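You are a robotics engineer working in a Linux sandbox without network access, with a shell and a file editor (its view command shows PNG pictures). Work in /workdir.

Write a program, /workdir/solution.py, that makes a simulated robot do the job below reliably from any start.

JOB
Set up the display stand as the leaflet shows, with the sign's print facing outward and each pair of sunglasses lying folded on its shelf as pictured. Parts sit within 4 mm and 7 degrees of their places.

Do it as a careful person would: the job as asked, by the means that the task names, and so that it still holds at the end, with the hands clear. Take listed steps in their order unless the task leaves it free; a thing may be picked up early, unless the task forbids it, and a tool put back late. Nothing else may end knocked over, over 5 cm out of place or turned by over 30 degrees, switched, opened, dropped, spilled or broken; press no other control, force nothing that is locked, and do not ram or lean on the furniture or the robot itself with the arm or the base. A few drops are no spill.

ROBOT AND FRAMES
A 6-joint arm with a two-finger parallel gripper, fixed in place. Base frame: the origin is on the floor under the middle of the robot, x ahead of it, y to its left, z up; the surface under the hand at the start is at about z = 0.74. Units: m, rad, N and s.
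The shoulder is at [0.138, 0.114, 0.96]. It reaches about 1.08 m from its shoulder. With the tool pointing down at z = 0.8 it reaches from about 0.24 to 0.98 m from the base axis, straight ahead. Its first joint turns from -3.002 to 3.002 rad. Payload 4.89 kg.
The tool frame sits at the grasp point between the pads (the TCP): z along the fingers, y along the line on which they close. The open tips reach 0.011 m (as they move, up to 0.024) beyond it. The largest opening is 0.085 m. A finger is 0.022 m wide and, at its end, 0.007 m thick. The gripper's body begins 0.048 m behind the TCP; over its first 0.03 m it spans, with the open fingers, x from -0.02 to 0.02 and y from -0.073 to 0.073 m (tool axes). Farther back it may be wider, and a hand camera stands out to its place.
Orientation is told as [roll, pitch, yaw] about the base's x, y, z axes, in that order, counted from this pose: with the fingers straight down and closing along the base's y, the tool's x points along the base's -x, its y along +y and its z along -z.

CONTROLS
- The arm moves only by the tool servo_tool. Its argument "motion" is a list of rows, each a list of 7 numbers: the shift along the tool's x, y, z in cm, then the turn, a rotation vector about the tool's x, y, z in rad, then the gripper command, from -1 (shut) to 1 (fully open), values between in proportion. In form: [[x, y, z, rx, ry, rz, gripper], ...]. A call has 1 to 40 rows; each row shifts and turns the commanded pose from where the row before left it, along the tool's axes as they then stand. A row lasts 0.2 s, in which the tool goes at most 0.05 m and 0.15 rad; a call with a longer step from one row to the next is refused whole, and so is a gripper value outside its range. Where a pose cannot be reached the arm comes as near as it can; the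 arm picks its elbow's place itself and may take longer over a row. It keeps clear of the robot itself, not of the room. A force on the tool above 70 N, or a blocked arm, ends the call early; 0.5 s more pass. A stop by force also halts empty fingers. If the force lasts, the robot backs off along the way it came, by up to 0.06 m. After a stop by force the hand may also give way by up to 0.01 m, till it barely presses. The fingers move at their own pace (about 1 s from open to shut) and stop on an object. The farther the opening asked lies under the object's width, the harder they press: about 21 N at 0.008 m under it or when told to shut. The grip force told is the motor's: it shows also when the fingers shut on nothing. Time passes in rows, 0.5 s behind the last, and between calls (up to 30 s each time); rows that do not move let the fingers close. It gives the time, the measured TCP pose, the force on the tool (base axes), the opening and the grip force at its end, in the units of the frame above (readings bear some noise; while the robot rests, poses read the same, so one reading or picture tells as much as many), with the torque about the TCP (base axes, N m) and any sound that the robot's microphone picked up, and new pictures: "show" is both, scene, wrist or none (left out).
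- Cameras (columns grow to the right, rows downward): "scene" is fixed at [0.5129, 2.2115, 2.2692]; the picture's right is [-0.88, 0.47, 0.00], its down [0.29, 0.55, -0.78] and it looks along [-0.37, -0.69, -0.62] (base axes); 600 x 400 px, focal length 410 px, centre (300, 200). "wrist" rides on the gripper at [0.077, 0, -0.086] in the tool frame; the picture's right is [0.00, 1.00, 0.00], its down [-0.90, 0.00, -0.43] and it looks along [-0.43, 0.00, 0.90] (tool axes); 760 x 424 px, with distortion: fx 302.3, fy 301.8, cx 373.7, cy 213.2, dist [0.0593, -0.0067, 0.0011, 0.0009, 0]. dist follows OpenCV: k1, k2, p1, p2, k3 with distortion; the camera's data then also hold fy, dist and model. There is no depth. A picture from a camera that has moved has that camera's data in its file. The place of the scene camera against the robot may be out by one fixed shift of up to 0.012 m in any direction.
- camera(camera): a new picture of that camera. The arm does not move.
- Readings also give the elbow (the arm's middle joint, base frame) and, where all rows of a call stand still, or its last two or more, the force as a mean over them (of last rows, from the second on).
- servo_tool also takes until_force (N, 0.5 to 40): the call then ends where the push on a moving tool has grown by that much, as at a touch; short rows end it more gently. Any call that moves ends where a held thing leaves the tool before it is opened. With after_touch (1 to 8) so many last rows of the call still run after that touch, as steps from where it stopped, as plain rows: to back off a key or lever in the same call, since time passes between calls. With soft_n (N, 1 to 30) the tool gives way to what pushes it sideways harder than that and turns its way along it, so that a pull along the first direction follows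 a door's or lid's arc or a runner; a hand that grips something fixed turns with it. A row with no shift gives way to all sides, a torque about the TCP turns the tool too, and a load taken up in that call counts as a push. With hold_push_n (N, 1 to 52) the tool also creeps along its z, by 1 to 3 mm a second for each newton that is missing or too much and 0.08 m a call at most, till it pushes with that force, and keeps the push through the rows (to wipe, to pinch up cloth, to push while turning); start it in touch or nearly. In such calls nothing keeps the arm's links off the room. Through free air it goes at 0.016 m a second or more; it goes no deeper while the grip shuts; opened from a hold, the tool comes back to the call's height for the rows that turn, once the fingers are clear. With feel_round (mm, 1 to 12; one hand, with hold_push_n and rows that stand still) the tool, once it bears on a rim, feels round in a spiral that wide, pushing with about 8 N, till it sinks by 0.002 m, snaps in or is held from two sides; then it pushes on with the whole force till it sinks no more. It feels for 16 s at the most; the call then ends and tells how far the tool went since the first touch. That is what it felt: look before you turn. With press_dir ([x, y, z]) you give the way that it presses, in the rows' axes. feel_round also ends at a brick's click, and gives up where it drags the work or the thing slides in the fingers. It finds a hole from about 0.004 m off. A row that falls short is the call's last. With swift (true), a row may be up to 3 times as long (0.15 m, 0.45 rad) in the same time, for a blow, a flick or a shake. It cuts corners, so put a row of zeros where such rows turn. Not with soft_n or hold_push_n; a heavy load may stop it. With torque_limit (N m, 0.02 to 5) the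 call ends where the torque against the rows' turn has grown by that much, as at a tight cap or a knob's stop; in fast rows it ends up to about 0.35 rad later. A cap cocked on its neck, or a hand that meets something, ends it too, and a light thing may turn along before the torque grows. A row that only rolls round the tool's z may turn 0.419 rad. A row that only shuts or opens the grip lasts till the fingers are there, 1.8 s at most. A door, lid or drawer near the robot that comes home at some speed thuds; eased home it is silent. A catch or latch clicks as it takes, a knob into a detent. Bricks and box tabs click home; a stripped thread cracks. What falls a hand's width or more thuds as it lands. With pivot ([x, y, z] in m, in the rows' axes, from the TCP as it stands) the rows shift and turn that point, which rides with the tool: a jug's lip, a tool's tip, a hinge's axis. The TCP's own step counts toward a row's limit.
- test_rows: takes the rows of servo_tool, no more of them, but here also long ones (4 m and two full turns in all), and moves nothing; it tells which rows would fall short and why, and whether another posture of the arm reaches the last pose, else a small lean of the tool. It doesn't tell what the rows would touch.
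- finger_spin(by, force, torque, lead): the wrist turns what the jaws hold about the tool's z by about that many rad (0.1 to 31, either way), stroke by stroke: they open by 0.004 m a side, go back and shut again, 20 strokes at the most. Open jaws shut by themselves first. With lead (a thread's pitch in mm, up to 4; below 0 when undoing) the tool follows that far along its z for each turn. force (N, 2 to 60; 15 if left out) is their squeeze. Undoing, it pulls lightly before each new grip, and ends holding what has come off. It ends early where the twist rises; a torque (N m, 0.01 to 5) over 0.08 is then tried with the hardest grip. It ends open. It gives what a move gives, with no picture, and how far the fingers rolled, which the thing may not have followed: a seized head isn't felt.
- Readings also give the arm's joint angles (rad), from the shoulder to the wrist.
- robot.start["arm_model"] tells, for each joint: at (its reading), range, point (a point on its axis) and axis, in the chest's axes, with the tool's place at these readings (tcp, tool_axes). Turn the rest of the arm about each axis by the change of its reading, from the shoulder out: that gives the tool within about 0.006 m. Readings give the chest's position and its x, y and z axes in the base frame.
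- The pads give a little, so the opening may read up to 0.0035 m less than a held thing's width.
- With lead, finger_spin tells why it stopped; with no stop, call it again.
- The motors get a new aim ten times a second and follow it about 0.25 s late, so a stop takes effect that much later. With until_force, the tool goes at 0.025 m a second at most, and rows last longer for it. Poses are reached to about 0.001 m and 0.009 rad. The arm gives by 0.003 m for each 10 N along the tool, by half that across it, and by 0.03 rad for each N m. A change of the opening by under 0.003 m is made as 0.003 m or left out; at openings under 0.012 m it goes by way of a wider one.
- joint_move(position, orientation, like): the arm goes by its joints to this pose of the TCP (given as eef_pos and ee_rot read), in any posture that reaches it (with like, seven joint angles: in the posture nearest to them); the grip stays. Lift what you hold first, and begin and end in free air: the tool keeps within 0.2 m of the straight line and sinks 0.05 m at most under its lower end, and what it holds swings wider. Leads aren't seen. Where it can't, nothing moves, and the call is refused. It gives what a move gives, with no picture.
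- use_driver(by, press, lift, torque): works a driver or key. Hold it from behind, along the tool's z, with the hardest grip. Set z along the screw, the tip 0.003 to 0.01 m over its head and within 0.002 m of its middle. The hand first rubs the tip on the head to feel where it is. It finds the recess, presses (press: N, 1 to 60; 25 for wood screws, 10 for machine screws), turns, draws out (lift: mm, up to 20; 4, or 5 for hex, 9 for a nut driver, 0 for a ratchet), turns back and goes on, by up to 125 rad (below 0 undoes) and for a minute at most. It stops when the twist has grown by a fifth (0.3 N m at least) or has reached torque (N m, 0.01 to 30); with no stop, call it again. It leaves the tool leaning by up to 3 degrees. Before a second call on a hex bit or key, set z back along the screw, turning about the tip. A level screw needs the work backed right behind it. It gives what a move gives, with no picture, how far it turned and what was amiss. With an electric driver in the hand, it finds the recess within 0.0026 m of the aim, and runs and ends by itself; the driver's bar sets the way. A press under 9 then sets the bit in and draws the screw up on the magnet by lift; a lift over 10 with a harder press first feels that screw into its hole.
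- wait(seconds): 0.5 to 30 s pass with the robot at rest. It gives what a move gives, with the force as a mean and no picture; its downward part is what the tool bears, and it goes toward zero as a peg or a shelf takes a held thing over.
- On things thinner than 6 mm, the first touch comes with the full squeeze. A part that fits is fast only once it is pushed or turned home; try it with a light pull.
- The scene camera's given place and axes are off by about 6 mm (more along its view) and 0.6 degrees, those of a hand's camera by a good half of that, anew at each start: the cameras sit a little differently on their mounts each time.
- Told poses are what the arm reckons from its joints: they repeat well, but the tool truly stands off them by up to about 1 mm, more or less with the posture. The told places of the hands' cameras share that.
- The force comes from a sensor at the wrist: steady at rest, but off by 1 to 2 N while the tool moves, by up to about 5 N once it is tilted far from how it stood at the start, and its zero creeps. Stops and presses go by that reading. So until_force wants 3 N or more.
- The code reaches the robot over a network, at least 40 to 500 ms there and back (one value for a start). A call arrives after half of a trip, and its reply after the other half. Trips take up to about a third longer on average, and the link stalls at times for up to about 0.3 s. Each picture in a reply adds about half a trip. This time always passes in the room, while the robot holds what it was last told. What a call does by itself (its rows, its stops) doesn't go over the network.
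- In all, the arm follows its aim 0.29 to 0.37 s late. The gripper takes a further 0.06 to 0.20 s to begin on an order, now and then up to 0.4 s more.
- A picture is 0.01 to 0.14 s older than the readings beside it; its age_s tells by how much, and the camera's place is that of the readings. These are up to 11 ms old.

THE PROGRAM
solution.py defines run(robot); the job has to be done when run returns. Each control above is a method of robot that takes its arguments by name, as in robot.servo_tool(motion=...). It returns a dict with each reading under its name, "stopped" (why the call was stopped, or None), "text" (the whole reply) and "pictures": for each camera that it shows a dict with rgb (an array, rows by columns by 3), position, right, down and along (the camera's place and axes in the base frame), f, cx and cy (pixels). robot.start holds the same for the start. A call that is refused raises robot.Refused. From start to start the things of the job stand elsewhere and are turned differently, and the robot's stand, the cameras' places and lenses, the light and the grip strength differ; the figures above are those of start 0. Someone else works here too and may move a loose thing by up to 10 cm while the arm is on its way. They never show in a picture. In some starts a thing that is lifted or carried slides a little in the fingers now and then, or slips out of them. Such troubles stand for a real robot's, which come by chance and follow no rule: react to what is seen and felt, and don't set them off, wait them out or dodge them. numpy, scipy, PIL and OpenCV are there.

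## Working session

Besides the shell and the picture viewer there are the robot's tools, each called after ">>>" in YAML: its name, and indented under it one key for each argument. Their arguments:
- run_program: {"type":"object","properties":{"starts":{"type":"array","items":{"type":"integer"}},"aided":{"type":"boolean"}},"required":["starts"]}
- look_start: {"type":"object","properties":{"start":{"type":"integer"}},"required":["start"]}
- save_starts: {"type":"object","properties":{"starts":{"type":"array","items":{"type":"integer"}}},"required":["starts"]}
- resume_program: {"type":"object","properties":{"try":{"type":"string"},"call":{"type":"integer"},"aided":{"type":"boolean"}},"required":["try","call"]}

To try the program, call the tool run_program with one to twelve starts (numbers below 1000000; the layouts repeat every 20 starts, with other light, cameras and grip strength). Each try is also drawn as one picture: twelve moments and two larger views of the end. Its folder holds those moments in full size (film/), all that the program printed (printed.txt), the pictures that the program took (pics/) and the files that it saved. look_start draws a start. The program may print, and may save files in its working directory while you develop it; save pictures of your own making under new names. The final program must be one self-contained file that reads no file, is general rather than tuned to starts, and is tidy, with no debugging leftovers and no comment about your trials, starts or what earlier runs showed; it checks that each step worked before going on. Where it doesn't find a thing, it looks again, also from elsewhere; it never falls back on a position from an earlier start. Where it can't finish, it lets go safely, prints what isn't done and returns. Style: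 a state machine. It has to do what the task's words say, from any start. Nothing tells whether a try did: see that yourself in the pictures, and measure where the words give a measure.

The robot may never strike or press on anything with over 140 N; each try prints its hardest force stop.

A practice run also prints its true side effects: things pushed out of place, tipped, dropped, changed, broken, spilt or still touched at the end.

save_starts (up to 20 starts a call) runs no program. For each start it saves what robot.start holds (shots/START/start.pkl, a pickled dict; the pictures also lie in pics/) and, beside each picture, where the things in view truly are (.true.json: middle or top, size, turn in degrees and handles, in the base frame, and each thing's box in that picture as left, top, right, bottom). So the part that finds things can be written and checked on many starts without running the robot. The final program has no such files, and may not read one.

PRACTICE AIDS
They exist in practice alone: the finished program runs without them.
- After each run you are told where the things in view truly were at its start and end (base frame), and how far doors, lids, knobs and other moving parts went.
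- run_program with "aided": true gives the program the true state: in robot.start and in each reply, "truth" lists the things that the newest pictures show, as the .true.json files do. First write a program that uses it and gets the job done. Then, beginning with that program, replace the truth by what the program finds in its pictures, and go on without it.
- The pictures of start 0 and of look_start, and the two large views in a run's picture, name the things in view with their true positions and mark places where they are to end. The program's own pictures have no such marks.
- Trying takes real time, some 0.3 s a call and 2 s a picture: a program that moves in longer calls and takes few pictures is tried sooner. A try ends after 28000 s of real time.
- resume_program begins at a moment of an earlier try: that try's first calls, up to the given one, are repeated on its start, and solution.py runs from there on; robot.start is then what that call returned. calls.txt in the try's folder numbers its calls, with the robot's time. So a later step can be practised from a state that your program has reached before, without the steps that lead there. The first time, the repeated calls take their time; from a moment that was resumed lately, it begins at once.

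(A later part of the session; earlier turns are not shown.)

View /workdir/dev/a.png

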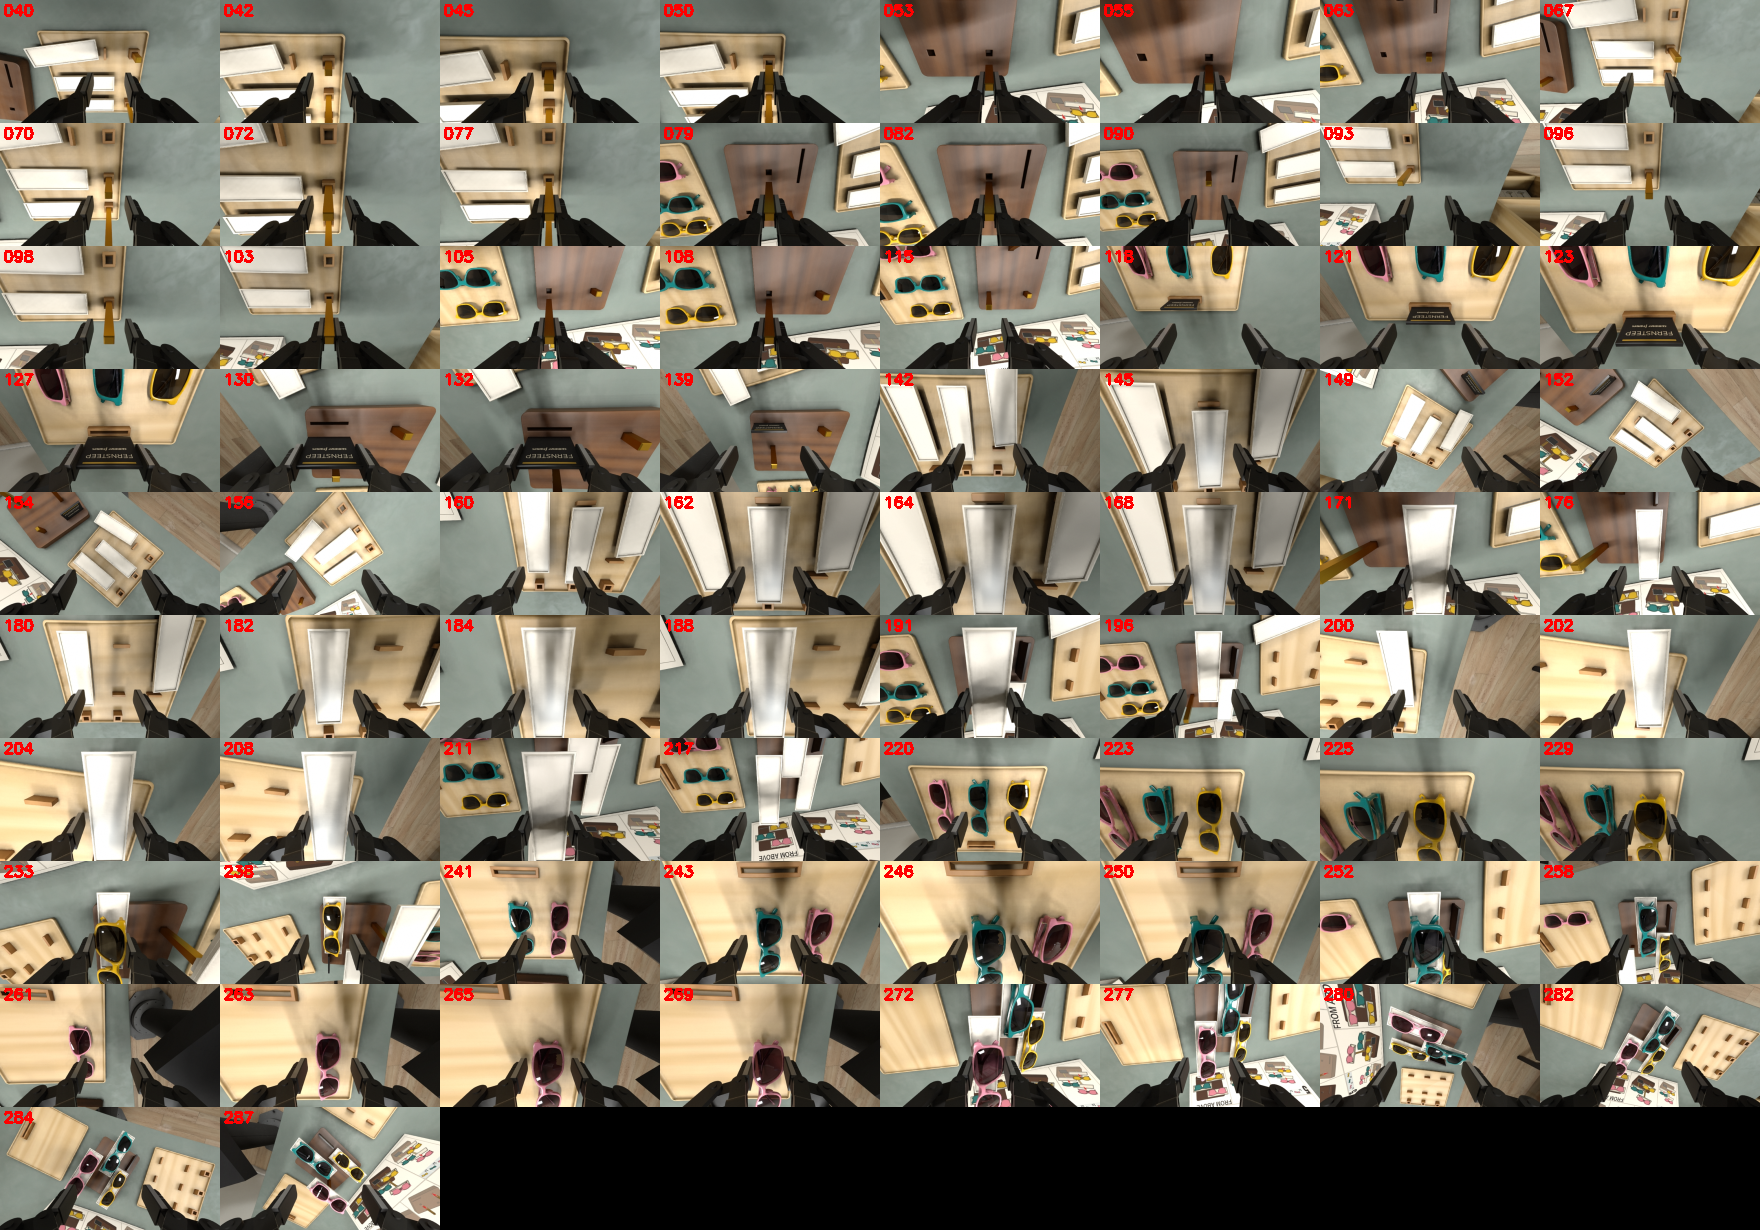

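View /workdir/dev/b.png

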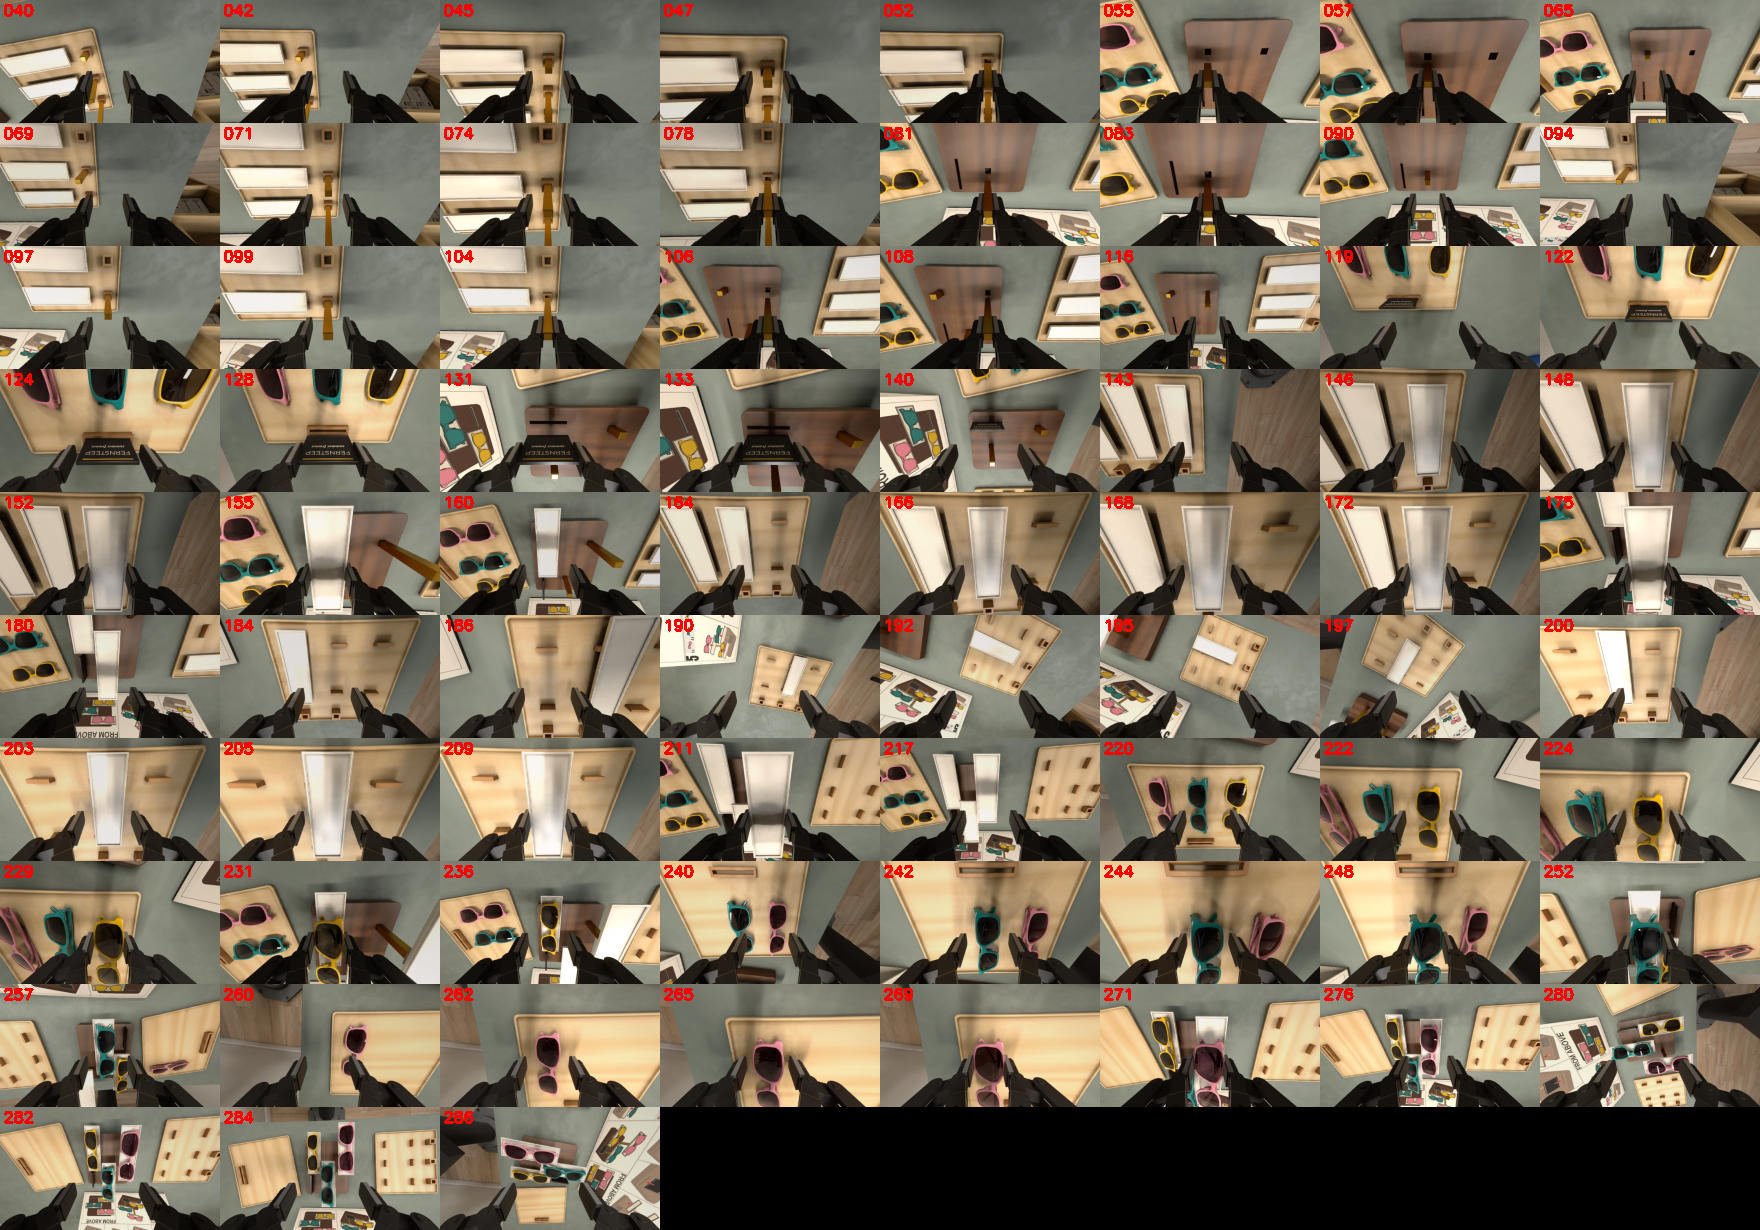

